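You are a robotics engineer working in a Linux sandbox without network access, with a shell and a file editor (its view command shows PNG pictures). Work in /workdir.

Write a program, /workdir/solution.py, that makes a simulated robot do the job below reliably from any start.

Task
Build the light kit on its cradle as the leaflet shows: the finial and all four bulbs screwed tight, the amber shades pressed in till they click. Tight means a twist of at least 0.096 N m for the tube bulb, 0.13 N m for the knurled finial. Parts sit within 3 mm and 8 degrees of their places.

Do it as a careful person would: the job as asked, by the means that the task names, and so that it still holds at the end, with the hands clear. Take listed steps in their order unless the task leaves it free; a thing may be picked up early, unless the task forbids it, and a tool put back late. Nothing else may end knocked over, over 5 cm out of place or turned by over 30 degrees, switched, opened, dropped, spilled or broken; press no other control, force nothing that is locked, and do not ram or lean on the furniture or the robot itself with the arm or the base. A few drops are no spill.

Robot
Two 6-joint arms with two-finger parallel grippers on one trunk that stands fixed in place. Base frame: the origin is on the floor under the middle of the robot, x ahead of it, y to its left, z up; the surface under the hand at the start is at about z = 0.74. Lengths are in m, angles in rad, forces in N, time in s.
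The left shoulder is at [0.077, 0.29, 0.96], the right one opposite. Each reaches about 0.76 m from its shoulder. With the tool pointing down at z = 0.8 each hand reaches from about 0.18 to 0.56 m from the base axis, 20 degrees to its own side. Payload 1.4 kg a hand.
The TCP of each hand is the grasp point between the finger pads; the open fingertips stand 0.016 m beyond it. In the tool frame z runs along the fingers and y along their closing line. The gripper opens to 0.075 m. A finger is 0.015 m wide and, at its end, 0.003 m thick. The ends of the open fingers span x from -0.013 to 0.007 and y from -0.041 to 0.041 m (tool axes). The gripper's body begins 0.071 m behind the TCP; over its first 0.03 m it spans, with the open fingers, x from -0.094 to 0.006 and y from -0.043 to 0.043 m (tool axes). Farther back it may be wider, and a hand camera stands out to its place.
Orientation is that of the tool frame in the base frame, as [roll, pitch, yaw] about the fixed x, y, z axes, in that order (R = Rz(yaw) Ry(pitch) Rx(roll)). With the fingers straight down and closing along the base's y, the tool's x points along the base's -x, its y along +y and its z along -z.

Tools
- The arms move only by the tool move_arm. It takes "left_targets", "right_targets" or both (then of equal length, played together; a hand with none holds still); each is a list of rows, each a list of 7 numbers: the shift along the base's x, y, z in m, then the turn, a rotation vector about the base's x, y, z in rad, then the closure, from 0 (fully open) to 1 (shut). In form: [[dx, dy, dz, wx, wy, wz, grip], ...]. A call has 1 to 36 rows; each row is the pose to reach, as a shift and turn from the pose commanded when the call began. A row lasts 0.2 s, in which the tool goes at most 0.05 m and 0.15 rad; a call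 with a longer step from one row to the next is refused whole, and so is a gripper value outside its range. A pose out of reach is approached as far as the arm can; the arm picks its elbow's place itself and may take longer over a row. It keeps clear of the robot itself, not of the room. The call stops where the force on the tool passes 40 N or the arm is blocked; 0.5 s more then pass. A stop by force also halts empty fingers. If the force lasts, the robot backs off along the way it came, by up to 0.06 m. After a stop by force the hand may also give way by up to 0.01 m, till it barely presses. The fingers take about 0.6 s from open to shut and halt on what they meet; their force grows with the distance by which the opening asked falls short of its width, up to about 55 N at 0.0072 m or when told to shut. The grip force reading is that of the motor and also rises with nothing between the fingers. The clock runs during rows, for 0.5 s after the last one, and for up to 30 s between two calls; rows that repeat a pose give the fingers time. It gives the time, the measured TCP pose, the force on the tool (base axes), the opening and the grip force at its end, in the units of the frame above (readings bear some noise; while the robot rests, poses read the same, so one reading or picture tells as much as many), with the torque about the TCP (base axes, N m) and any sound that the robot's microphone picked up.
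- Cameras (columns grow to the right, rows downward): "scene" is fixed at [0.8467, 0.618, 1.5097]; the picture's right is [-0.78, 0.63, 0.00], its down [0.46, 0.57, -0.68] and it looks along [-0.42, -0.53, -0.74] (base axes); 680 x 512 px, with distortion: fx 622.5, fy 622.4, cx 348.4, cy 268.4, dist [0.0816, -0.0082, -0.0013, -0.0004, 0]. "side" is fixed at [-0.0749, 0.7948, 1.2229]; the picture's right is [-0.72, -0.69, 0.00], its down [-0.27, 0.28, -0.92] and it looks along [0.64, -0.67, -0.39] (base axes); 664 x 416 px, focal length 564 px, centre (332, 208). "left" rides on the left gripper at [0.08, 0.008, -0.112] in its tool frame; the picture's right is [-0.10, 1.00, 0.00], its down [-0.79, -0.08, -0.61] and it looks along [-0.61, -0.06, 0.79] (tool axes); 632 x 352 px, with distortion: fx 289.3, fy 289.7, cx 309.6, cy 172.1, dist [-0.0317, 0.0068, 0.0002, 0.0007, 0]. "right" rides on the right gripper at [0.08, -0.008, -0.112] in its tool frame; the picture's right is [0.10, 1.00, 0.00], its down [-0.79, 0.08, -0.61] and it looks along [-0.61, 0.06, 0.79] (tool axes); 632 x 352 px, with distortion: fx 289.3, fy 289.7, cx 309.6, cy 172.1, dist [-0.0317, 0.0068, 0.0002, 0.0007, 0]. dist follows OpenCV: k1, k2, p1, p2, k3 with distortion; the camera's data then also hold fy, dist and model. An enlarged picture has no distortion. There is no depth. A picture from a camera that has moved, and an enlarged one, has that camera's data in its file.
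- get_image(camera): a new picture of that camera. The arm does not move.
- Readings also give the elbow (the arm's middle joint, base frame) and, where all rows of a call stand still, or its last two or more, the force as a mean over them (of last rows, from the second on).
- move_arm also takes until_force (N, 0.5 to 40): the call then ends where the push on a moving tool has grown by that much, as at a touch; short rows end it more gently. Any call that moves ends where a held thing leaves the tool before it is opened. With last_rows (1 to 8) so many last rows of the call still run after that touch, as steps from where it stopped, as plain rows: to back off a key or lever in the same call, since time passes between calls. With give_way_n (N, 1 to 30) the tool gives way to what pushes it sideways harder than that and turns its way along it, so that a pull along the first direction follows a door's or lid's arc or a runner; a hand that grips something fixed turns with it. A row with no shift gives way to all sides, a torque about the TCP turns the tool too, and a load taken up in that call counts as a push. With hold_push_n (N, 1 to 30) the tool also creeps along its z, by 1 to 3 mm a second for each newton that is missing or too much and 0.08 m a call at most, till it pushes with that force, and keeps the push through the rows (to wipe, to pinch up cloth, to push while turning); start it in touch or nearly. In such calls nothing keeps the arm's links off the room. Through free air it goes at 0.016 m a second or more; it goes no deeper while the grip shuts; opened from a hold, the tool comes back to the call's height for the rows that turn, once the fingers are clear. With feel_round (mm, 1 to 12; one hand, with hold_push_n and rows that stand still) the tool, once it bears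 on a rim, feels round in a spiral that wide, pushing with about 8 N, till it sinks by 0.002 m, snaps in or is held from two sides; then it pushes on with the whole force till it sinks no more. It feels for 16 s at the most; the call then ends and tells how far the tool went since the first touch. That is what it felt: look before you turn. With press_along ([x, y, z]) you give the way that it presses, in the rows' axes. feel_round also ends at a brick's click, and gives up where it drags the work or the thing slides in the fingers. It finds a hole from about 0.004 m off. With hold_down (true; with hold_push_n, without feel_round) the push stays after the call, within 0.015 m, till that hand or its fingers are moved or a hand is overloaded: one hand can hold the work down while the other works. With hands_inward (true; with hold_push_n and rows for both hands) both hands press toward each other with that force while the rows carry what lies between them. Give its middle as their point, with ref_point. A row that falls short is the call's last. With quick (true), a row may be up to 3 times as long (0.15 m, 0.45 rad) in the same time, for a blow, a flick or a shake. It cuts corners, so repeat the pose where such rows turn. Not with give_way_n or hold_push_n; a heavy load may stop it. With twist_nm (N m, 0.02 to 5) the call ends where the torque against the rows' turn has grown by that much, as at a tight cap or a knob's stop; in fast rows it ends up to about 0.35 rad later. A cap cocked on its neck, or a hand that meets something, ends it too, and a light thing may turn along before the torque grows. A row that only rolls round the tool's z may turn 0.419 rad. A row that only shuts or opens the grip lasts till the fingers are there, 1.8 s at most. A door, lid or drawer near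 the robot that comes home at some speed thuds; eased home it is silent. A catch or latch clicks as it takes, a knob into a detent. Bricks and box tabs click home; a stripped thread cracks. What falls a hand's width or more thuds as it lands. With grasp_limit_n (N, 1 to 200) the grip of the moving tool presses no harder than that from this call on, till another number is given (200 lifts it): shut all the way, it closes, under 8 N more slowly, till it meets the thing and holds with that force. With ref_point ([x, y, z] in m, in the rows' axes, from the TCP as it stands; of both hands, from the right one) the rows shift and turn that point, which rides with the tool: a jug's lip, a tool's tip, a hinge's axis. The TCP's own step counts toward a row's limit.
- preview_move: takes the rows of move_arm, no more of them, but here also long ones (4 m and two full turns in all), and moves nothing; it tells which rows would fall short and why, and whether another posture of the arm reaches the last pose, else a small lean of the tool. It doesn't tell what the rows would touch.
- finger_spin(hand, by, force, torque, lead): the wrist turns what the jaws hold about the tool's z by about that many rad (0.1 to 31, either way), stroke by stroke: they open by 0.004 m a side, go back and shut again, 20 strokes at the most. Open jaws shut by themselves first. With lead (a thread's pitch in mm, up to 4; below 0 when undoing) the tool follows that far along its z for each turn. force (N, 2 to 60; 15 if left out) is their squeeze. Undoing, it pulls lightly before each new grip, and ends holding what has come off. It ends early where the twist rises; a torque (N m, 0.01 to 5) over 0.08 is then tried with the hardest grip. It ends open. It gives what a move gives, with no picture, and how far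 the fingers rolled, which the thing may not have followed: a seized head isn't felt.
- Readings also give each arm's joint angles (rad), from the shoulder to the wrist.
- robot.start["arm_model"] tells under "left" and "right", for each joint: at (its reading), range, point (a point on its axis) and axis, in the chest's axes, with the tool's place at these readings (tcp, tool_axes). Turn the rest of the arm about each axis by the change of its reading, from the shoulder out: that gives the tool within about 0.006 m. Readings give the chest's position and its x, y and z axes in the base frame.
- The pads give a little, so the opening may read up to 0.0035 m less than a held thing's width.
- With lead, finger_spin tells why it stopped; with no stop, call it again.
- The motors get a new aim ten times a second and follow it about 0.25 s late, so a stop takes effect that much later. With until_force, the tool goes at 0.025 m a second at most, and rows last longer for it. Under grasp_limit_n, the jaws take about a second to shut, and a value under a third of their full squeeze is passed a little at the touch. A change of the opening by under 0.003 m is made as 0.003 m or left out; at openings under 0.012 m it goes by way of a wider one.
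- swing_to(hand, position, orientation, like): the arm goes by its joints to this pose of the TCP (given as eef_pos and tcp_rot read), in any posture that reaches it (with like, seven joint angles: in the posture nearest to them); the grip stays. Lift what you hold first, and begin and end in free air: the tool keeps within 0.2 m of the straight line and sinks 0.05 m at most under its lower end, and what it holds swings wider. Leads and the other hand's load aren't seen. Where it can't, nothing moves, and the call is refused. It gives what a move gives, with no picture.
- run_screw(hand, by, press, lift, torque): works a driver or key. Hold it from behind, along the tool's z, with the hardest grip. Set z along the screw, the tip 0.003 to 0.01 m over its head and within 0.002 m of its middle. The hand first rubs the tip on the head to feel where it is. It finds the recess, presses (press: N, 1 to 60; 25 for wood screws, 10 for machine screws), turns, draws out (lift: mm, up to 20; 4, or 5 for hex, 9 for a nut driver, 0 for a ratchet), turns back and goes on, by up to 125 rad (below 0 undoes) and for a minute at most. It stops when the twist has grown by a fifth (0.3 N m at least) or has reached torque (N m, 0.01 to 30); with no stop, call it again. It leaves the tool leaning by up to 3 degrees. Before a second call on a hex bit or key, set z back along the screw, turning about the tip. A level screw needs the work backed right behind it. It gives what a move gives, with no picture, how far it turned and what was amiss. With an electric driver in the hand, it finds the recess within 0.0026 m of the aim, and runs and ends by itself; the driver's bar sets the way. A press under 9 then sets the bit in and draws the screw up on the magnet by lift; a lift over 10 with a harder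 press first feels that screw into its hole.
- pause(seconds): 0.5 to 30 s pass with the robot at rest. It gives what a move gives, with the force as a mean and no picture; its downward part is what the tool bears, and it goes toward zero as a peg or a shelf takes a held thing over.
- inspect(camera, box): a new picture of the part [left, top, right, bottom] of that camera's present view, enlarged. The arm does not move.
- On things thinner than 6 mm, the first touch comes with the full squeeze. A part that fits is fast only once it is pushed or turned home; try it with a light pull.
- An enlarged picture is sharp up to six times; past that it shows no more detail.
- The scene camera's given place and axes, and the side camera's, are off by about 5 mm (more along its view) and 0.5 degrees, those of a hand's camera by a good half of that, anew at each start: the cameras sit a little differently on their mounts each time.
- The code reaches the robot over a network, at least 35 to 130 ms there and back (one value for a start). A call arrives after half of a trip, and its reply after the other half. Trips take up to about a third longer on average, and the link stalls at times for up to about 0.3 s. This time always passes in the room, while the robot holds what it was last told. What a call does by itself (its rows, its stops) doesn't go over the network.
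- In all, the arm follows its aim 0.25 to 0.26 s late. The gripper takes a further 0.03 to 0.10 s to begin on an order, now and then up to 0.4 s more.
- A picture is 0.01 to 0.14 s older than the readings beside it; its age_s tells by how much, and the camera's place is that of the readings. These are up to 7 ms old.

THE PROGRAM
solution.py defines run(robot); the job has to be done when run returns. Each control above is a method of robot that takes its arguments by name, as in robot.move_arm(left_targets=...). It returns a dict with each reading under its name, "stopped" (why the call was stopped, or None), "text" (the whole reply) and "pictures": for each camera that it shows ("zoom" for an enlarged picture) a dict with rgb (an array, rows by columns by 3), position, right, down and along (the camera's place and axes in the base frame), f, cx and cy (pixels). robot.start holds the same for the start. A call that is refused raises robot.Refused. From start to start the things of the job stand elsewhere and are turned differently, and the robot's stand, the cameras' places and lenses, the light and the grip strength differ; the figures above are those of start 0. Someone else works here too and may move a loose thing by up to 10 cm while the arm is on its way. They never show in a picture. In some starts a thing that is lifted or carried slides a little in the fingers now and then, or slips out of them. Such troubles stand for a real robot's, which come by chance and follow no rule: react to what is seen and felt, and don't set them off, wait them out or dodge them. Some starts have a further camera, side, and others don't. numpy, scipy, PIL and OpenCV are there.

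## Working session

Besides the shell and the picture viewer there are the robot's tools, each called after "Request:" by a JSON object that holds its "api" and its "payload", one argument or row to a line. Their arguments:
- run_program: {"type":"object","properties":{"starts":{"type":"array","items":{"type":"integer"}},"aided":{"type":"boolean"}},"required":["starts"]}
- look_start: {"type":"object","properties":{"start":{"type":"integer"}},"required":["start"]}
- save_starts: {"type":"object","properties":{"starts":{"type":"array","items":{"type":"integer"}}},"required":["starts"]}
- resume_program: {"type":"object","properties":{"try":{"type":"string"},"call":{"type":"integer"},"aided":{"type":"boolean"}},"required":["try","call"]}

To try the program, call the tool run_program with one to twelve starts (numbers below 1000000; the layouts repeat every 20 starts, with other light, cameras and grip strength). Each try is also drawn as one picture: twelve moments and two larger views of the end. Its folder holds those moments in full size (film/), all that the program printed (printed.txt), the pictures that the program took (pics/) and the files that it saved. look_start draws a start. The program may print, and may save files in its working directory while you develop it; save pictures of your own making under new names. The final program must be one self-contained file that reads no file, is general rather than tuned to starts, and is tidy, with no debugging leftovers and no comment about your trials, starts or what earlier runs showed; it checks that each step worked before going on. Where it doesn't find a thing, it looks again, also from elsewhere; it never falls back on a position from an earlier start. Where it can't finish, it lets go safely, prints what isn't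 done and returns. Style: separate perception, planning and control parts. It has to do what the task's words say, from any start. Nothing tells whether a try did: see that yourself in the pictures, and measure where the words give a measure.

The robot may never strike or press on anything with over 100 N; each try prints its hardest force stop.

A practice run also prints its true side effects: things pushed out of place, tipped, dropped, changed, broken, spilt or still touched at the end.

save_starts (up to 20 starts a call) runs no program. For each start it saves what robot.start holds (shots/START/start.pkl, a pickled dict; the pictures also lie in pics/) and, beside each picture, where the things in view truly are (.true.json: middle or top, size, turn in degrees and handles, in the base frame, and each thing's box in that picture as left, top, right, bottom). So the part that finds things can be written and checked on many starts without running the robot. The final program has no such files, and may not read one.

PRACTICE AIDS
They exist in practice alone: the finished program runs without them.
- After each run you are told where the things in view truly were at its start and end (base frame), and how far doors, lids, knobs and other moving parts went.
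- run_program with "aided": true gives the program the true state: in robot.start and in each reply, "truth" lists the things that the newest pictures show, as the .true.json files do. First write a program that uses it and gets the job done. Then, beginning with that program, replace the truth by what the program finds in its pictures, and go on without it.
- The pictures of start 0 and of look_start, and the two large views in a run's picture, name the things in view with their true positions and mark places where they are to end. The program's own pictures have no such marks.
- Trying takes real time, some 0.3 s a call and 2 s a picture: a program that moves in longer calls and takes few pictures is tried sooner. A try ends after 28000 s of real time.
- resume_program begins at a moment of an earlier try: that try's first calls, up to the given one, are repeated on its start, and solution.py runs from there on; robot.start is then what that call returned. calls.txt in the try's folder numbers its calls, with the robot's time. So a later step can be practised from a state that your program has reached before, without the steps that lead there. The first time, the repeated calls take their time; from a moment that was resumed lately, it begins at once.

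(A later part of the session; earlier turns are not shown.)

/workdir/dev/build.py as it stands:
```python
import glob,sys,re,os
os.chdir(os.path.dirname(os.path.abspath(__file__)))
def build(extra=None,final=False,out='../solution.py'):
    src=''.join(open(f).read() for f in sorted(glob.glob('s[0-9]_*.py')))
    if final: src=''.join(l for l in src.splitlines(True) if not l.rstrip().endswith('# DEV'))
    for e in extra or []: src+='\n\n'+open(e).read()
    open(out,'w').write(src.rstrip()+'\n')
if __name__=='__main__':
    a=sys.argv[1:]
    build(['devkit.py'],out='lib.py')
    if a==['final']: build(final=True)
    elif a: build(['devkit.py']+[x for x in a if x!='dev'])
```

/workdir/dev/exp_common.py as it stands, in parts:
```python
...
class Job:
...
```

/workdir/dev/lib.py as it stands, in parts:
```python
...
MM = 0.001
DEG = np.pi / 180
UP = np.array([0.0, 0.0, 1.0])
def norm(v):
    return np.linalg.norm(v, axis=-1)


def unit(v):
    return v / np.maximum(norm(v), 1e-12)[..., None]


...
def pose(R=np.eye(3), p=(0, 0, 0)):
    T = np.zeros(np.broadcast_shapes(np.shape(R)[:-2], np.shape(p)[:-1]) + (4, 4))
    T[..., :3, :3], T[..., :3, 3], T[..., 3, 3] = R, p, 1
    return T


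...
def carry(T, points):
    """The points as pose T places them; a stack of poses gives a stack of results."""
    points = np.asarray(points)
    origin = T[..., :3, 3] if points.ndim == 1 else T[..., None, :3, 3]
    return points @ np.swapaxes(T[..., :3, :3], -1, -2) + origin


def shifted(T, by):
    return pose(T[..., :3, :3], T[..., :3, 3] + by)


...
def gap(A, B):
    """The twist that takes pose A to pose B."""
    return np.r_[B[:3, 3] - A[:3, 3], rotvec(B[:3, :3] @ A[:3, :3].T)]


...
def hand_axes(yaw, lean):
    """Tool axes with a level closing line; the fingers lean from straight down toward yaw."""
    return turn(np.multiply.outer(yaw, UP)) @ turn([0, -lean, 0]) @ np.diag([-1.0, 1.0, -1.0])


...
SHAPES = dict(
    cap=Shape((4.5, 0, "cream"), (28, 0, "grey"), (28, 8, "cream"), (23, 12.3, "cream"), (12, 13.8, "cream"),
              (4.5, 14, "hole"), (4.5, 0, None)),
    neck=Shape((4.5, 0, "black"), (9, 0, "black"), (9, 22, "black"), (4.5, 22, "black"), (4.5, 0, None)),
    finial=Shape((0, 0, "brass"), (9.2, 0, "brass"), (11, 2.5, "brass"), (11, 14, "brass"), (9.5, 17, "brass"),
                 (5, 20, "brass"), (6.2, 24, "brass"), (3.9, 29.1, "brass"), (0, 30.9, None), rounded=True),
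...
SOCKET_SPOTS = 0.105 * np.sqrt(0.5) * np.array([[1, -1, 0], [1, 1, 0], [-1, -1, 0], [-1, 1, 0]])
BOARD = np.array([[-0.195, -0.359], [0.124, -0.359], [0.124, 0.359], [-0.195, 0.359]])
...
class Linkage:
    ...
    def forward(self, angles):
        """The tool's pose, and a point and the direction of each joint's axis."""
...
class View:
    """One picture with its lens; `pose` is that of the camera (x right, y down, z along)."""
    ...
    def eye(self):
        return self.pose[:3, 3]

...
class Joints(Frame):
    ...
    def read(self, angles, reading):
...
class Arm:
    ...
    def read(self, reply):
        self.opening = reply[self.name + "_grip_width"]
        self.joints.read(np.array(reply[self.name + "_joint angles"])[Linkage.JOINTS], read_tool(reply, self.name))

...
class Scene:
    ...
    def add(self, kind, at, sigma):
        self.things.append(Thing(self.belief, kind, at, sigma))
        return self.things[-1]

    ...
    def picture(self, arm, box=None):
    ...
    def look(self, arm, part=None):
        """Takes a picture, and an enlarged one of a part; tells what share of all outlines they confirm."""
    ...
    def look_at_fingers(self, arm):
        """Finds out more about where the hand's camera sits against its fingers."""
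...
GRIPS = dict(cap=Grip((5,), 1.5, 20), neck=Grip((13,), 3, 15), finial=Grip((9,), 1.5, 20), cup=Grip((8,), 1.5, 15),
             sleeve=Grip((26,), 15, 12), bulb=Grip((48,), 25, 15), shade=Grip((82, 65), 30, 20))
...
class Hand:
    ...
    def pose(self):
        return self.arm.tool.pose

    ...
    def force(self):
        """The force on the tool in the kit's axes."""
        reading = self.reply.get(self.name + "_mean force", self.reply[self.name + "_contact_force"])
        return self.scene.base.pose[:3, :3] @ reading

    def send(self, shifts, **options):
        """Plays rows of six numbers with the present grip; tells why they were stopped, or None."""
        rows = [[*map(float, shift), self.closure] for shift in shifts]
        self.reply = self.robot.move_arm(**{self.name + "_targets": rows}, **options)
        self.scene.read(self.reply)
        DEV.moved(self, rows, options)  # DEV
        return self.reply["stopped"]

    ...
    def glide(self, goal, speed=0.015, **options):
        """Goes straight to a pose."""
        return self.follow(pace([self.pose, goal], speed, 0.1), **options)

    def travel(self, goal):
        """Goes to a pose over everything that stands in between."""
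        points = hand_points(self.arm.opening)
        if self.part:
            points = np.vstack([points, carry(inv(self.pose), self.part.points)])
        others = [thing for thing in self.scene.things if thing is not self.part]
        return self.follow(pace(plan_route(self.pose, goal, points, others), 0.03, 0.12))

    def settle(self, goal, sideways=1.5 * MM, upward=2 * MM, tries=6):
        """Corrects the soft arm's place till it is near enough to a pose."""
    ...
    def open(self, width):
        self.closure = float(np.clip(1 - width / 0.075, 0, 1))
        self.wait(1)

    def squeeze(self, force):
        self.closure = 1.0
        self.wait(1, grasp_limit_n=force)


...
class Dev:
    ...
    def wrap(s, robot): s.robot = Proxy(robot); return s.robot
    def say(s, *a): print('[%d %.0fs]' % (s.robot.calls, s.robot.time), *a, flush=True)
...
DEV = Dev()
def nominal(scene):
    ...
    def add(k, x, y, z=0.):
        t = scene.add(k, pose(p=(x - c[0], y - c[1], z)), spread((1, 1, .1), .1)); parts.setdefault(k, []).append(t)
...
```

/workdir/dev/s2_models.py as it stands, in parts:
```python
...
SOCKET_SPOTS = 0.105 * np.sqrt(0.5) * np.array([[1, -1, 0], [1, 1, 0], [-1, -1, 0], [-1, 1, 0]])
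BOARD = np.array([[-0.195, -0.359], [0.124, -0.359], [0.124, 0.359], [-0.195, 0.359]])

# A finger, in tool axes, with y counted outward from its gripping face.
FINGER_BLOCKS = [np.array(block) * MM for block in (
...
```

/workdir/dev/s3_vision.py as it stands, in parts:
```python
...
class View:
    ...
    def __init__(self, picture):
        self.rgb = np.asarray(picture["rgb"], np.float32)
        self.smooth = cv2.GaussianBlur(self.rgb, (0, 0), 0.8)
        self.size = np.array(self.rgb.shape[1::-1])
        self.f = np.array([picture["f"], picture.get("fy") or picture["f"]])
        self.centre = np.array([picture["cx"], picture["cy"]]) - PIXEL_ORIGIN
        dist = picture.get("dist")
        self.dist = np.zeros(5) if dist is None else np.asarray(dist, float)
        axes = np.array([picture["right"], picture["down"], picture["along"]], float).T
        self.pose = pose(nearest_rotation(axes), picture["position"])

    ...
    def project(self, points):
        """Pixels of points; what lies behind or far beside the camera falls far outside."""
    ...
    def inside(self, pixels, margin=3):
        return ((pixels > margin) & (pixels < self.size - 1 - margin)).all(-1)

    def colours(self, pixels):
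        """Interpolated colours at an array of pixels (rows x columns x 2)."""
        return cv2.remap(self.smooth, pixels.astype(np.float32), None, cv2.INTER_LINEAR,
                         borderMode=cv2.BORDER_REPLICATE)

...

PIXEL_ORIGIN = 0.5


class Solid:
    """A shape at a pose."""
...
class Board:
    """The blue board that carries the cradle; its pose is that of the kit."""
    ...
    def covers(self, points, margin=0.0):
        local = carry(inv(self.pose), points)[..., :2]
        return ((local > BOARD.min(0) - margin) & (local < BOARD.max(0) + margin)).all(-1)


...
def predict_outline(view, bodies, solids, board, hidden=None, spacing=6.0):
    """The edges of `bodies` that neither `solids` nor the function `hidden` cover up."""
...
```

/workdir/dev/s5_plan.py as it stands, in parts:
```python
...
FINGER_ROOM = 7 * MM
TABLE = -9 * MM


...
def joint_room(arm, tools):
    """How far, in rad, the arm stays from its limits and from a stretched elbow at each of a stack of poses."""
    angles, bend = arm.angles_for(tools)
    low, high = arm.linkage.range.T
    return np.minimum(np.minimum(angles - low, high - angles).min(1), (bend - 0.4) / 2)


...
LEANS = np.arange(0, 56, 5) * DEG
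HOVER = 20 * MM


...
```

```bash
cd /workdir; cat > dev/exp1.py <<'EOF'
def run(robot):
    robot = DEV.wrap(robot); DEV.verbose = -1
    job = Job(robot); sc = job.scene; hand = job.hands['left']
    hand.squeeze(30); DEV.moved = lambda *a: None
    def show(tag):
        rp = hand.reply
        DEV.say(tag, (gap(ref, hand.pose) * 1000).round(), 'F', hand.force.round(1), np.array(rp['left_ft_torque']), (rp['stopped'] or '')[:50])
        return rp['stopped']
    touch = pose(hand_axes(20 * DEG, 35 * DEG), (.03, .5 - .16 + .07, 0))
    for mode in ('vertical', 'offset', 'giveway'):
        hand.travel(shifted(touch, UP * .04)); hand.glide(shifted(touch, -UP * .03), until_force=3)
        way = UP - .2 * unit((touch[:3, 3] - hand.arm.shoulder) * (1, 1, 0))
        q0, give, ref = hand.arm.joints.angles, hand.arm.give(way), hand.pose
        cmd = lambda f: hand.arm.linkage.forward(q0 - f * give)[0]
        def ramp(a, b):
            along = -UP if mode == 'vertical' else unit(gap(cmd(0), cmd(max(a, b)))[:3])
            o = dict(hold_push_n=float(np.clip(-(a + b) / 2 * (way @ along), 1, 30)), press_along=along.tolist()) if mode != 'giveway' else dict(give_way_n=30)
            hand.send([gap(cmd(a), cmd(f)) for f in np.linspace(a, b, 4)[1:]], **o)
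            return show('%s %d' % (mode, b))
        for a, b in zip((0, 8, 14, 20, 26, 32, 22, 12), (8, 14, 20, 26, 32, 22, 12, 2)):
            if ramp(a, b): break
        hand.send(np.outer(np.linspace(0, 1, 5)[1:], [0, 0, .08, 0, 0, 0]))
        hand.settle(shifted(touch, UP * .08), 5 * MM, 5 * MM)
EOF
python3 dev/build.py dev exp_common.py exp1.py
```

```text
(no output)
```

Request:
{"api": "run_program", "payload": {
  "starts": [0]
}}

```text
start 0: the program ran to its end; ended at 41 s after 25 calls; force stops 0; side effects: none; picture: runs/017_start0/film.png
truly, at the start (base frame, m): shade cup middle [0.593, -0.02, 0.755], turned -90.0 degrees; socket sleeve middle [0.413, 0.47, 0.766], turned -90.0 degrees; shade cup middle [0.593, -0.11, 0.755], turned -90.0 degrees; socket sleeve middle [0.413, 0.412, 0.766], turned -90.0 degrees; shade cup middle [0.503, -0.02, 0.755], turned -90.0 degrees; socket sleeve middle [0.413, 0.354, 0.766], turned -90.0 degrees; shade cup middle [0.503, -0.11, 0.755], turned -90.0 degrees; socket sleeve middle [0.413, 0.296, 0.766], turned -90.0 degrees; center cap middle [0.383, 0.16, 0.756], turned -90.0 degrees; finial neck middle [0.383, 0.228, 0.76], turned -90.0 degrees; tube bulb middle [0.413, 0.035, 0.79], turned 90.0 degrees; amber shade middle [0.593, 0.43, 0.799], turned 90.0 degrees; tube bulb middle [0.413, -0.028, 0.79], turned 90.0 degrees; amber shade middle [0.593, 0.335, 0.799], turned 90.0 degrees; tube bulb middle [0.413, -0.091, 0.79], turned 90.0 degrees; amber shade middle [0.498, 0.43, 0.799], turned 90.0 degrees
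truly, at the end (base frame, m): shade cup middle [0.593, -0.02, 0.755], turned -90.0 degrees; socket sleeve middle [0.413, 0.47, 0.766], turned -90.0 degrees; shade cup middle [0.593, -0.11, 0.755], turned -90.0 degrees; socket sleeve middle [0.413, 0.412, 0.766], turned -90.0 degrees; shade cup middle [0.503, -0.02, 0.755], turned -90.0 degrees; socket sleeve middle [0.413, 0.354, 0.766], turned -90.0 degrees; shade cup middle [0.503, -0.11, 0.755], turned -90.0 degrees; socket sleeve middle [0.413, 0.296, 0.766], turned -90.0 degrees; center cap middle [0.383, 0.16, 0.756], turned -90.0 degrees; finial neck middle [0.383, 0.228, 0.76], turned -90.0 degrees; tube bulb middle [0.413, 0.035, 0.79], turned 90.0 degrees; amber shade middle [0.593, 0.43, 0.799], turned 90.0 degrees; tube bulb middle [0.413, -0.028, 0.79], turned 90.0 degrees; amber shade middle [0.593, 0.335, 0.799], turned 90.0 degrees; tube bulb middle [0.413, -0.091, 0.79], turned 90.0 degrees; amber shade middle [0.498, 0.43, 0.799], turned 90.0 degrees
[4 12s] vertical 8 [-1. -0. -3. -2.  5. -1.] F [-2.4 -0.4  9.8] [-0.01  0.02 -0.02] 
[5 13s] vertical 14 [-2. -0. -4. -8. 10.  0.] F [-2.3 -0.2 14.1] [0.01 0.03 0.  ] 
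[6 14s] vertical 20 [ -3.   0.  -6. -12.  10.   1.] F [-3.9 -0.4 21.2] [ 0.    0.02 -0.01] 
[7 16s] vertical 26 [ -0.  -0.  -1. -11.  -3.  -6.] F [-2.1 -0.6  4.6] [ 0.02  0.05 -0.01] stopped in row 3 (left hand): the arm was blocked 
[12 23s] offset 8 [-1. -1. -2.  0.  2.  1.] F [-1.4  0.2 10.1] [0.   0.01 0.01] 
[13 24s] offset 14 [-2. -0. -4. -1.  5.  1.] F [-1.3 -1.3 12.3] [ 0.03 -0.03  0.02] 
[14 26s] offset 20 [-3. -2. -5. -5. 13.  0.] F [-3.4 -0.3 18.7] [ 0.03 -0.01 -0.06] 
[15 27s] offset 26 [ 0. -0. -1. -6.  2. -3.] F [-2.6 -0.6  4.7] [ 0.    0.04 -0.03] stopped in row 3 (left hand): the arm was blocked 
[20 35s] giveway 8 [-2.  1. -2. -0.  5.  1.] F [0.  0.  7.3] [-0.05  0.02  0.05] 
[21 36s] giveway 14 [-2. -0. -4. -1.  8.  1.] F [-0.6  0.3 14. ] [-0.01 -0.03  0.  ] 
[22 37s] giveway 20 [-3. -1. -5. -4. 15.  2.] F [-3.5 -0.5 19.5] [ 0.   -0.07  0.01] 
[23 39s] giveway 26 [-1.  0. -1. -1. -0.  1.] F [-1.7  0.   5. ] [0.02 0.02 0.03] stopped in row 3 (left hand): the arm was blocked
```

```bash
cd /workdir; cat > dev/exp1.py <<'EOF'
def run(robot):
    robot = DEV.wrap(robot); DEV.verbose = -1
    job = Job(robot); sc = job.scene; hand = job.hands['left']
    hand.squeeze(30); DEV.moved = lambda *a: None
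    def show(tag):
        rp = hand.reply
        DEV.say(tag, (gap(ref, hand.pose) * 1000).round(), 'F', hand.force.round(1), (rp['stopped'] or '')[:75])
        return rp['stopped']
    touch = pose(hand_axes(20 * DEG, 35 * DEG), (.03, .5 - .16 + .07, 0))
    for mode, o in (('plain', {}), ('giveway', dict(give_way_n=30)), ('until', dict(until_force=32)), ('twist', dict(twist_nm=5)), ('push', dict(hold_push_n=30, press_along=[0, 0, -1]))):
        hand.travel(shifted(touch, UP * .04)); hand.glide(shifted(touch, -UP * .03), until_force=3)
        way = UP - .2 * unit((touch[:3, 3] - hand.arm.shoulder) * (1, 1, 0))
        q0, give, ref = hand.arm.joints.angles, hand.arm.give(way), hand.pose
        cmd = lambda f: hand.arm.linkage.forward(q0 - f * give)[0]
        if mode == 'plain': print([round(norm(gap(cmd(0), cmd(f))[:3]) * 1000) for f in (10, 20, 24, 26, 30, 36)])
        fs = np.r_[np.arange(2, 37, 2), 36, 36, 36, 36, 30, 24, 18, 12, 6, 0]
        hand.send([gap(cmd(0), cmd(f)) for f in fs], **o); show(mode)
        hand.send(np.outer(np.linspace(0, 1, 5)[1:], [0, 0, .08, 0, 0, 0]))
        hand.settle(shifted(touch, UP * .08), 5 * MM, 5 * MM)
EOF
python3 dev/build.py dev exp_common.py exp1.py
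```

```text
(no output)
```

Request:
{"api": "run_program", "payload": {
  "starts": [0]
}}

```text
start 0: the program ran to its end; ended at 63 s after 26 calls; force stops 0; side effects: none; picture: runs/018_start0/film.png
truly, at the start (base frame, m): shade cup middle [0.593, -0.02, 0.755], turned -90.0 degrees; socket sleeve middle [0.413, 0.47, 0.766], turned -90.0 degrees; shade cup middle [0.593, -0.11, 0.755], turned -90.0 degrees; socket sleeve middle [0.413, 0.412, 0.766], turned -90.0 degrees; shade cup middle [0.503, -0.02, 0.755], turned -90.0 degrees; socket sleeve middle [0.413, 0.354, 0.766], turned -90.0 degrees; shade cup middle [0.503, -0.11, 0.755], turned -90.0 degrees; socket sleeve middle [0.413, 0.296, 0.766], turned -90.0 degrees; center cap middle [0.383, 0.16, 0.756], turned -90.0 degrees; finial neck middle [0.383, 0.228, 0.76], turned -90.0 degrees; tube bulb middle [0.413, 0.035, 0.79], turned 90.0 degrees; amber shade middle [0.593, 0.43, 0.799], turned 90.0 degrees; tube bulb middle [0.413, -0.028, 0.79], turned 90.0 degrees; amber shade middle [0.593, 0.335, 0.799], turned 90.0 degrees; tube bulb middle [0.413, -0.091, 0.79], turned 90.0 degrees; amber shade middle [0.498, 0.43, 0.799], turned 90.0 degrees
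truly, at the end (base frame, m): shade cup middle [0.593, -0.02, 0.755], turned -90.0 degrees; socket sleeve middle [0.413, 0.47, 0.766], turned -90.0 degrees; shade cup middle [0.593, -0.11, 0.755], turned -90.0 degrees; socket sleeve middle [0.413, 0.412, 0.766], turned -90.0 degrees; shade cup middle [0.503, -0.02, 0.755], turned -90.0 degrees; socket sleeve middle [0.413, 0.354, 0.766], turned -90.0 degrees; shade cup middle [0.503, -0.11, 0.755], turned -90.0 degrees; socket sleeve middle [0.413, 0.296, 0.766], turned -90.0 degrees; center cap middle [0.383, 0.16, 0.756], turned -90.0 degrees; finial neck middle [0.383, 0.228, 0.76], turned -90.0 degrees; tube bulb middle [0.413, 0.035, 0.79], turned 90.0 degrees; amber shade middle [0.593, 0.43, 0.799], turned 90.0 degrees; tube bulb middle [0.413, -0.028, 0.79], turned 90.0 degrees; amber shade middle [0.593, 0.335, 0.799], turned 90.0 degrees; tube bulb middle [0.413, -0.091, 0.79], turned 90.0 degrees; amber shade middle [0.498, 0.43, 0.799], turned 90.0 degrees
[64, 125, 149, 161, 184, 218]
[4 15s] plain [ -1.  -0.  -2.  -8. -10.  -8.] F [-4.  -0.8  5.3] stopped in row 19 (left hand): the arm was blocked (hand on something outsi
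[9 25s] giveway [-0.  0. -1. -7. -5. -4.] F [-3.  -2.   6.2] stopped in row 19 (left hand): the arm was blocked (hand on something outsi
[14 41s] until [ -0.  -0.  -1.  -3. -11.  -2.] F [-3.9 -1.   6.6] stopped in row 17 (left hand): the arm was blocked (hand on something outsi
[19 51s] twist [-1.  0. -2. -3. -3. -2.] F [-3.5 -0.6  7.1] stopped in row 19 (left hand): the arm was blocked (hand on something outsi
[24 60s] push [  0.   1.  -1. -36.  18.   2.] F [-0.2 -1.6  4.9] stopped in row 12 (left hand): the arm was blocked (hand on something outsi
```

```bash
cd /workdir
python3 - <<'EOF'
p='dev/s3_vision.py'; s=open(p).read()
s+='''

def likeness(view, outline, motions, blur=1.5):
    """How well, up to 1, the outline lies on the picture's edges after each of a stack of motions."""
    if not len(outline):
        return np.zeros(len(motions))
    pixels = view.project(carry(motions, outline.points))
    change = view.colours(pixels + blur * outline.normals) - view.colours(pixels - blur * outline.normals)
    signed, size = (change * unit(outline.step)).sum(2), norm(change)
    merit = np.where(outline.known, 2 * signed - size, 0.7 * size) / (size + 20)
    return (np.maximum(merit, -0.3) * view.inside(pixels)).sum(1) / (len(outline) + 8)


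def grid(low, high, step):
    """Spots on the ground that fill a rectangle."""
    x, y = (np.arange(a + step / 2, b, step) for a, b in zip(low, high))
    return np.stack(np.meshgrid(x, y, 0.0), -1).reshape(-1, 3)


def scan(views, kind, low, high, board=None):
    """Spots within a rectangle, and how well the views show a thing of some kind standing at each.

    Without `board`, the thing is taken to stand on a board wherever it is.
    """
    tile = 0.075
    spots, scores, offsets = [], [], grid([-tile / 2] * 2, [tile / 2] * 2, 3 * MM)
    for centre in grid(low, np.add(high, tile / 2), tile):
        solid, under = Solid(kind, pose(p=centre)), board or Board(pose(p=centre))
        spots.append(centre + offsets + np.where(under.covers(centre + offsets), 0, TABLE)[:, None] * UP)
        scores.append([likeness(view, predict_outline(view, [solid], [solid], under, spacing=3.5),
                                pose(p=spots[-1] - centre)) for view in views])
    return np.vstack(spots), np.hstack(scores)
'''
s=s.replace("PIXEL_ORIGIN = 0.5\n\n\n","").replace("- PIXEL_ORIGIN","- 0.5")
open(p,'w').write(s)
p='dev/s5_plan.py'; s=open(p).read()
s=s.replace("TABLE = -9 * MM\n","").replace("HOVER = 20 * MM\n","")
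s+='''

def viewpoint(arm, spot, swing=0.0):
    """A pose, high over everything, from which the hand's camera sees a spot on the ground; or None."""
    outward = spot - arm.shoulder
    for back, lean in itertools.product((0, 0.05, 0.1, 0.2), LEANS[:6]):
        axes = hand_axes(np.arctan2(outward[1], outward[0]) + swing, lean)
        place = spot - axes @ (-0.07, 0, 0.22) - back * unit(outward * (1, 1, 0))
        tool = pose(axes, np.r_[place[:2], 0.21])
        if joint_room(arm, tool[None])[0] > 0.1:
            return tool
    return None
'''
open(p,'w').write(s)
p='dev/s2_models.py'; s=open(p).read()
s=s.replace("[-0.195, 0.359]])\n","[-0.195, 0.359]])\nTABLE = -9 * MM\n")
open(p,'w').write(s)
EOF
cat > dev/exp1.py <<'EOF'
def run(robot):
    robot = DEV.wrap(robot); DEV.verbose = 0
    job = Job(robot); sc = job.scene; L, R = job.hands['left'], job.hands['right']
    out = []
    R.travel(pose(hand_axes(0, 0), (-.24, -.56, .25)))
    for k, (spot, swing) in enumerate([((-.03, 0, 0), 0), ((-.05, .22, 0), 0), ((-.05, -.22, 0), 0), ((-.05, -.2, 0), .6), ((-.05, 0, 0), -.6), ((-.05, .2, 0), .6)]):
        L.travel(viewpoint(L.arm, np.array(spot), swing))
        v = sc.picture(L.arm); raw = v.pose.copy()
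        s = sc.look(L.arm, sc.things[0] if k == 0 else None)
        out.append((v.__dict__.copy(), raw, L.arm.camera.pose, L.pose))
        if k == 0:
            for w in (.075, .045, .022):
                L.open(w); sc.look_at_fingers(L.arm)
            L.open(.075)
        print('%.2f' % s, end=' ')
    for o in out: o[0]['rgb'] = o[0]['rgb'].astype(np.uint8); del o[0]['smooth']
    pickle.dump(out, open('survey.pkl', 'wb'))
EOF
python3 dev/build.py dev exp_common.py exp1.py
```

```text
(no output)
```

Request:
{"api": "run_program", "payload": {
  "starts": [2,6,8,9,10,11]
}}

```text
start 2: the program ran to its end; ended at 27 s after 30 calls; force stops 0; side effects: none; picture: runs/019_start2/film.png
truly, at the start (base frame, m): shade cup middle [0.593, -0.02, 0.755], turned -90.0 degrees; socket sleeve middle [0.413, 0.47, 0.766], turned -90.0 degrees; shade cup middle [0.593, -0.11, 0.755], turned -90.0 degrees; socket sleeve middle [0.413, 0.412, 0.766], turned -90.0 degrees; shade cup middle [0.503, -0.02, 0.755], turned -90.0 degrees; socket sleeve middle [0.413, 0.354, 0.766], turned -90.0 degrees; shade cup middle [0.503, -0.11, 0.755], turned -90.0 degrees; socket sleeve middle [0.413, 0.296, 0.766], turned -90.0 degrees; center cap middle [0.383, 0.16, 0.756], turned -90.0 degrees; finial neck middle [0.383, 0.228, 0.76], turned -90.0 degrees; tube bulb middle [0.413, 0.035, 0.79], turned 90.0 degrees; amber shade middle [0.593, 0.43, 0.799], turned 90.0 degrees; tube bulb middle [0.413, -0.028, 0.79], turned 90.0 degrees; amber shade middle [0.593, 0.335, 0.799], turned 90.0 degrees; tube bulb middle [0.413, -0.091, 0.79], turned 90.0 degrees; amber shade middle [0.498, 0.43, 0.799], turned 90.0 degrees
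truly, at the end (base frame, m): shade cup middle [0.593, -0.02, 0.755], turned -90.0 degrees; socket sleeve middle [0.413, 0.47, 0.766], turned -90.0 degrees; shade cup middle [0.593, -0.11, 0.755], turned -90.0 degrees; socket sleeve middle [0.413, 0.412, 0.766], turned -90.0 degrees; shade cup middle [0.503, -0.02, 0.755], turned -90.0 degrees; socket sleeve middle [0.413, 0.354, 0.766], turned -90.0 degrees; shade cup middle [0.503, -0.11, 0.755], turned -90.0 degrees; socket sleeve middle [0.413, 0.296, 0.766], turned -90.0 degrees; center cap middle [0.383, 0.16, 0.756], turned -90.0 degrees; finial neck middle [0.383, 0.228, 0.76], turned -90.0 degrees; tube bulb middle [0.413, 0.035, 0.79], turned 90.0 degrees; amber shade middle [0.593, 0.43, 0.799], turned 90.0 degrees; tube bulb middle [0.413, -0.028, 0.79], turned 90.0 degrees; amber shade middle [0.593, 0.335, 0.799], turned 90.0 degrees; tube bulb middle [0.413, -0.091, 0.79], turned 90.0 degrees; amber shade middle [0.498, 0.43, 0.799], turned 90.0 degrees
0.85 0.87 0.83 0.85 0.89 0.90

start 6: the program ran to its end; ended at 28 s after 30 calls; force stops 0; side effects: none; picture: runs/019_start6/film.png
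truly, at the start (base frame, m): shade cup middle [0.593, -0.02, 0.755], turned -90.0 degrees; socket sleeve middle [0.413, 0.47, 0.766], turned -90.0 degrees; shade cup middle [0.593, -0.11, 0.755], turned -90.0 degrees; socket sleeve middle [0.413, 0.412, 0.766], turned -90.0 degrees; shade cup middle [0.503, -0.02, 0.755], turned -90.0 degrees; socket sleeve middle [0.413, 0.354, 0.766], turned -90.0 degrees; shade cup middle [0.503, -0.11, 0.755], turned -90.0 degrees; socket sleeve middle [0.413, 0.296, 0.766], turned -90.0 degrees; center cap middle [0.383, 0.16, 0.756], turned -90.0 degrees; finial neck middle [0.383, 0.228, 0.76], turned -90.0 degrees; tube bulb middle [0.413, 0.035, 0.79], turned 90.0 degrees; amber shade middle [0.593, 0.43, 0.799], turned 90.0 degrees; tube bulb middle [0.413, -0.028, 0.79], turned 90.0 degrees; amber shade middle [0.593, 0.335, 0.799], turned 90.0 degrees; tube bulb middle [0.413, -0.091, 0.79], turned 90.0 degrees; amber shade middle [0.498, 0.43, 0.799], turned 90.0 degrees
truly, at the end (base frame, m): shade cup middle [0.593, -0.02, 0.755], turned -90.0 degrees; socket sleeve middle [0.413, 0.47, 0.766], turned -90.0 degrees; shade cup middle [0.593, -0.11, 0.755], turned -90.0 degrees; socket sleeve middle [0.413, 0.412, 0.766], turned -90.0 degrees; shade cup middle [0.503, -0.02, 0.755], turned -90.0 degrees; socket sleeve middle [0.413, 0.354, 0.766], turned -90.0 degrees; shade cup middle [0.503, -0.11, 0.755], turned -90.0 degrees; socket sleeve middle [0.413, 0.296, 0.766], turned -90.0 degrees; center cap middle [0.383, 0.16, 0.756], turned -90.0 degrees; finial neck middle [0.383, 0.228, 0.76], turned -90.0 degrees; tube bulb middle [0.413, 0.035, 0.79], turned 90.0 degrees; amber shade middle [0.593, 0.43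, 0.799], turned 90.0 degrees; tube bulb middle [0.413, -0.028, 0.79], turned 90.0 degrees; amber shade middle [0.593, 0.335, 0.799], turned 90.0 degrees; tube bulb middle [0.413, -0.091, 0.79], turned 90.0 degrees; amber shade middle [0.498, 0.43, 0.799], turned 90.0 degrees
0.82 0.85 0.79 0.81 0.84 0.85

start 8: the program ran to its end; ended at 27 s after 30 calls; force stops 0; side effects: none; picture: runs/019_start8/film.png
truly, at the start (base frame, m): shade cup middle [0.593, -0.02, 0.755], turned -90.0 degrees; socket sleeve middle [0.413, 0.47, 0.766], turned -90.0 degrees; shade cup middle [0.593, -0.11, 0.755], turned -90.0 degrees; socket sleeve middle [0.413, 0.412, 0.766], turned -90.0 degrees; shade cup middle [0.503, -0.02, 0.755], turned -90.0 degrees; socket sleeve middle [0.413, 0.354, 0.766], turned -90.0 degrees; shade cup middle [0.503, -0.11, 0.755], turned -90.0 degrees; socket sleeve middle [0.413, 0.296, 0.766], turned -90.0 degrees; center cap middle [0.383, 0.16, 0.756], turned -90.0 degrees; finial neck middle [0.383, 0.228, 0.76], turned -90.0 degrees; tube bulb middle [0.413, 0.035, 0.79], turned 90.0 degrees; amber shade middle [0.593, 0.43, 0.799], turned 90.0 degrees; tube bulb middle [0.413, -0.028, 0.79], turned 90.0 degrees; amber shade middle [0.593, 0.335, 0.799], turned 90.0 degrees; tube bulb middle [0.413, -0.091, 0.79], turned 90.0 degrees; amber shade middle [0.498, 0.43, 0.799], turned 90.0 degrees
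truly, at the end (base frame, m): shade cup middle [0.593, -0.02, 0.755], turned -90.0 degrees; socket sleeve middle [0.413, 0.47, 0.766], turned -90.0 degrees; shade cup middle [0.593, -0.11, 0.755], turned -90.0 degrees; socket sleeve middle [0.413, 0.412, 0.766], turned -90.0 degrees; shade cup middle [0.503, -0.02, 0.755], turned -90.0 degrees; socket sleeve middle [0.413, 0.354, 0.766], turned -90.0 degrees; shade cup middle [0.503, -0.11, 0.755], turned -90.0 degrees; socket sleeve middle [0.413, 0.296, 0.766], turned -90.0 degrees; center cap middle [0.383, 0.16, 0.756], turned -90.0 degrees; finial neck middle [0.383, 0.228, 0.76], turned -90.0 degrees; tube bulb middle [0.413, 0.035, 0.79], turned 90.0 degrees; amber shade middle [0.593, 0.43, 0.799], turned 90.0 degrees; tube bulb middle [0.413, -0.028, 0.79], turned 90.0 degrees; amber shade middle [0.593, 0.335, 0.799], turned 90.0 degrees; tube bulb middle [0.413, -0.091, 0.79], turned 90.0 degrees; amber shade middle [0.498, 0.43, 0.799], turned 90.0 degrees
0.84 0.87 0.81 0.84 0.87 0.86

start 9: the program ran to its end; ended at 28 s after 30 calls; force stops 0; side effects: none; picture: runs/019_start9/film.png
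truly, at the start (base frame, m): shade cup middle [0.593, -0.02, 0.755], turned -90.0 degrees; socket sleeve middle [0.413, 0.47, 0.766], turned -90.0 degrees; shade cup middle [0.593, -0.11, 0.755], turned -90.0 degrees; socket sleeve middle [0.413, 0.412, 0.766], turned -90.0 degrees; shade cup middle [0.503, -0.02, 0.755], turned -90.0 degrees; socket sleeve middle [0.413, 0.354, 0.766], turned -90.0 degrees; shade cup middle [0.503, -0.11, 0.755], turned -90.0 degrees; socket sleeve middle [0.413, 0.296, 0.766], turned -90.0 degrees; center cap middle [0.383, 0.16, 0.756], turned -90.0 degrees; finial neck middle [0.383, 0.228, 0.76], turned -90.0 degrees; tube bulb middle [0.413, 0.035, 0.79], turned 90.0 degrees; amber shade middle [0.593, 0.43, 0.799], turned 90.0 degrees; tube bulb middle [0.413, -0.028, 0.79], turned 90.0 degrees; amber shade middle [0.593, 0.335, 0.799], turned 90.0 degrees; tube bulb middle [0.413, -0.091, 0.79], turned 90.0 degrees; amber shade middle [0.498, 0.43, 0.799], turned 90.0 degrees
truly, at the end (base frame, m): shade cup middle [0.593, -0.02, 0.755], turned -90.0 degrees; socket sleeve middle [0.413, 0.47, 0.766], turned -90.0 degrees; shade cup middle [0.593, -0.11, 0.755], turned -90.0 degrees; socket sleeve middle [0.413, 0.412, 0.766], turned -90.0 degrees; shade cup middle [0.503, -0.02, 0.755], turned -90.0 degrees; socket sleeve middle [0.413, 0.354, 0.766], turned -90.0 degrees; shade cup middle [0.503, -0.11, 0.755], turned -90.0 degrees; socket sleeve middle [0.413, 0.296, 0.766], turned -90.0 degrees; center cap middle [0.383, 0.16, 0.756], turned -90.0 degrees; finial neck middle [0.383, 0.228, 0.76], turned -90.0 degrees; tube bulb middle [0.413, 0.035, 0.79], turned 90.0 degrees; amber shade middle [0.593, 0.43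, 0.799], turned 90.0 degrees; tube bulb middle [0.413, -0.028, 0.79], turned 90.0 degrees; amber shade middle [0.593, 0.335, 0.799], turned 90.0 degrees; tube bulb middle [0.413, -0.091, 0.79], turned 90.0 degrees; amber shade middle [0.498, 0.43, 0.799], turned 90.0 degrees
0.84 0.86 0.80 0.81 0.86 0.89

start 10: the program ran to its end; ended at 30 s after 30 calls; force stops 0; side effects: none; picture: runs/019_start10/film.png
truly, at the start (base frame, m): shade cup middle [0.593, -0.02, 0.755], turned -90.0 degrees; socket sleeve middle [0.413, 0.47, 0.766], turned -90.0 degrees; shade cup middle [0.593, -0.11, 0.755], turned -90.0 degrees; socket sleeve middle [0.413, 0.412, 0.766], turned -90.0 degrees; shade cup middle [0.503, -0.02, 0.755], turned -90.0 degrees; socket sleeve middle [0.413, 0.354, 0.766], turned -90.0 degrees; shade cup middle [0.503, -0.11, 0.755], turned -90.0 degrees; socket sleeve middle [0.413, 0.296, 0.766], turned -90.0 degrees; center cap middle [0.383, 0.16, 0.756], turned -90.0 degrees; finial neck middle [0.383, 0.228, 0.76], turned -90.0 degrees; tube bulb middle [0.413, 0.035, 0.79], turned 90.0 degrees; amber shade middle [0.593, 0.43, 0.799], turned 90.0 degrees; tube bulb middle [0.413, -0.028, 0.79], turned 90.0 degrees; amber shade middle [0.593, 0.335, 0.799], turned 90.0 degrees; tube bulb middle [0.413, -0.091, 0.79], turned 90.0 degrees; amber shade middle [0.498, 0.43, 0.799], turned 90.0 degrees
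truly, at the end (base frame, m): shade cup middle [0.593, -0.02, 0.755], turned -90.0 degrees; socket sleeve middle [0.413, 0.47, 0.766], turned -90.0 degrees; shade cup middle [0.593, -0.11, 0.755], turned -90.0 degrees; socket sleeve middle [0.413, 0.412, 0.766], turned -90.0 degrees; shade cup middle [0.503, -0.02, 0.755], turned -90.0 degrees; socket sleeve middle [0.413, 0.354, 0.766], turned -90.0 degrees; shade cup middle [0.503, -0.11, 0.755], turned -90.0 degrees; socket sleeve middle [0.413, 0.296, 0.766], turned -90.0 degrees; center cap middle [0.383, 0.16, 0.756], turned -90.0 degrees; finial neck middle [0.383, 0.228, 0.76], turned -90.0 degrees; tube bulb middle [0.413, 0.035, 0.79], turned 90.0 degrees; amber shade middle [0.593, 0.43, 0.799], turned 90.0 degrees; tube bulb middle [0.413, -0.028, 0.79], turned 90.0 degrees; amber shade middle [0.593, 0.335, 0.799], turned 90.0 degrees; tube bulb middle [0.413, -0.091, 0.79], turned 90.0 degrees; amber shade middle [0.498, 0.43, 0.799], turned 90.0 degrees
0.84 0.86 0.82 0.84 0.87 0.89

start 11: the program ran to its end; ended at 26 s after 30 calls; force stops 0; side effects: none; picture: runs/019_start11/film.png
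truly, at the start (base frame, m): shade cup middle [0.593, -0.02, 0.755], turned -90.0 degrees; socket sleeve middle [0.413, 0.47, 0.766], turned -90.0 degrees; shade cup middle [0.593, -0.11, 0.755], turned -90.0 degrees; socket sleeve middle [0.413, 0.412, 0.766], turned -90.0 degrees; shade cup middle [0.503, -0.02, 0.755], turned -90.0 degrees; socket sleeve middle [0.413, 0.354, 0.766], turned -90.0 degrees; shade cup middle [0.503, -0.11, 0.755], turned -90.0 degrees; socket sleeve middle [0.413, 0.296, 0.766], turned -90.0 degrees; center cap middle [0.383, 0.16, 0.756], turned -90.0 degrees; finial neck middle [0.383, 0.228, 0.76], turned -90.0 degrees; tube bulb middle [0.413, 0.035, 0.79], turned 90.0 degrees; amber shade middle [0.593, 0.43, 0.799], turned 90.0 degrees; tube bulb middle [0.413, -0.028, 0.79], turned 90.0 degrees; amber shade middle [0.593, 0.335, 0.799], turned 90.0 degrees; tube bulb middle [0.413, -0.091, 0.79], turned 90.0 degrees; amber shade middle [0.498, 0.43, 0.799], turned 90.0 degrees
truly, at the end (base frame, m): shade cup middle [0.593, -0.02, 0.755], turned -90.0 degrees; socket sleeve middle [0.413, 0.47, 0.766], turned -90.0 degrees; shade cup middle [0.593, -0.11, 0.755], turned -90.0 degrees; socket sleeve middle [0.413, 0.412, 0.766], turned -90.0 degrees; shade cup middle [0.503, -0.02, 0.755], turned -90.0 degrees; socket sleeve middle [0.413, 0.354, 0.766], turned -90.0 degrees; shade cup middle [0.503, -0.11, 0.755], turned -90.0 degrees; socket sleeve middle [0.413, 0.296, 0.766], turned -90.0 degrees; center cap middle [0.383, 0.16, 0.756], turned -90.0 degrees; finial neck middle [0.383, 0.228, 0.76], turned -90.0 degrees; tube bulb middle [0.413, 0.035, 0.79], turned 90.0 degrees; amber shade middle [0.593, 0.43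, 0.799], turned 90.0 degrees; tube bulb middle [0.413, -0.028, 0.79], turned 90.0 degrees; amber shade middle [0.593, 0.335, 0.799], turned 90.0 degrees; tube bulb middle [0.413, -0.091, 0.79], turned 90.0 degrees; amber shade middle [0.498, 0.43, 0.799], turned 90.0 degrees
0.87 0.86 0.84 0.86 0.87 0.89
```

```bash
cd /workdir/dev; cat > sv.py <<'EOF'
from lib import *
import time
def load(st):
    out=[]
    for d,raw,cam,tool in pickle.load(open(f'../runs/019_start{st}/survey.pkl','rb')):
        v=View.__new__(View); v.__dict__.update(d); v.rgb=v.rgb.astype(np.float32); v.smooth=cv2.GaussianBlur(v.rgb,(0,0),.8); v.pose=cam; v.raw=raw; v.tool=tool; out.append(v)
    return out
class S:
    def __init__(s): s.things=[]
    def add(s,k,at,sig): s.things.append(Solid(k,at)); return s.things[-1]
NOM=S(); nominal(NOM)
KIT=[Solid('body',np.eye(4)),Solid('stud',np.eye(4))]+[Solid('socket',pose(p=p)) for p in SOCKET_SPOTS]
EOF
cat > t.py <<'EOF'
from sv import *
vs=load(6)
cv2.imwrite('../tmp/a.png',np.vstack([np.hstack([v.rgb for v in vs[k:k+2]]) for k in (0,2,4)])[:,:,::-1].astype(np.uint8))
for st in (6,8):
  vs=load(st)[:3]
  for kind in GRIPS:
    t=time.time(); sp,sc=scan(vs,kind,BOARD.min(0),BOARD.max(0),Board(np.eye(4)))
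    m=np.sort(sc,0)[-2:].mean(0); res=[]
    for k in range(7):
        i=m.argmax(); tr=[x for x in NOM.things+KIT if norm((x.foot-sp[i])[:2])<.006]
        res.append('%.2f%s'%(m[i],'' if tr and tr[0].kind==kind else '(%s)'%(tr[0].kind if tr else '%d,%d'%tuple(sp[i,:2]*1000)))); m[norm(sp-sp[i])<SHAPES[kind].radius*1.5]=-1
    print(st,kind,'%.1fs'%(time.time()-t),*res)
EOF
python3 t.py
```

```text
6 cap 0.5s 0.57 0.40(cup) 0.31(cup) 0.30(154,-159) 0.26(157,-111) 0.26(154,-30) 0.25(cup)
6 neck 0.3s 0.34(67,-72) 0.32(178,-72) 0.31(118,-93) 0.31(cup) 0.30(175,-120) 0.30(115,-114) 0.29(124,-102)
6 finial 0.3s 0.37(79,-162) 0.32(178,-69) 0.32(175,-117) 0.31(121,-102) 0.29(157,-114) 0.28(154,-156) 0.28(130,-132)
6 cup 1.0s 0.52 0.45 0.45 0.33 0.30(148,-33) 0.30(151,17) 0.27(cap)
6 sleeve 0.5s 0.34(172,-123) 0.33(127,-129) 0.33 0.33(136,-78) 0.33(136,-102) 0.32(172,-69) 0.31
6 bulb 0.5s 0.57 0.48 0.43 0.36(178,-99) 0.32(124,-96) 0.31(178,-60) 0.29(169,-207)
6 shade 1.1s 0.43 0.40 0.40 0.36 0.30(175,-75) 0.26(34,-357) 0.25(154,-36)
8 cap 0.5s 0.51 0.33(cup) 0.28(154,-72) 0.27(cup) 0.27(76,-183) 0.27(154,-153) 0.26(151,-24)
8 neck 0.2s 0.34(socket) 0.32(178,-99) 0.32(118,-93) 0.32(cup) 0.31(160,-135) 0.30(178,-138) 0.30(127,-99)
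8 finial 0.3s 0.38(79,-162) 0.33(154,-78) 0.31(127,-99) 0.31(178,-99) 0.30(157,-141) 0.30(160,-117) 0.30(124,-126)
8 cup 0.9s 0.50 0.46 0.45 0.35 0.26(112,-96) 0.25(145,-156) 0.23(172,-120)
8 sleeve 0.4s 0.34(145,-78) 0.34 0.34(124,-126) 0.31 0.31(166,-132) 0.31(130,-102) 0.28(166,-105)
8 bulb 0.4s 0.57 0.49 0.43 0.35(154,-108) 0.34(130,-105) 0.29(157,-138) 0.29(154,-84)
8 shade 1.0s 0.45 0.38 0.38 0.37 0.30(148,-93) 0.28(151,-48) 0.27(157,-156)
```

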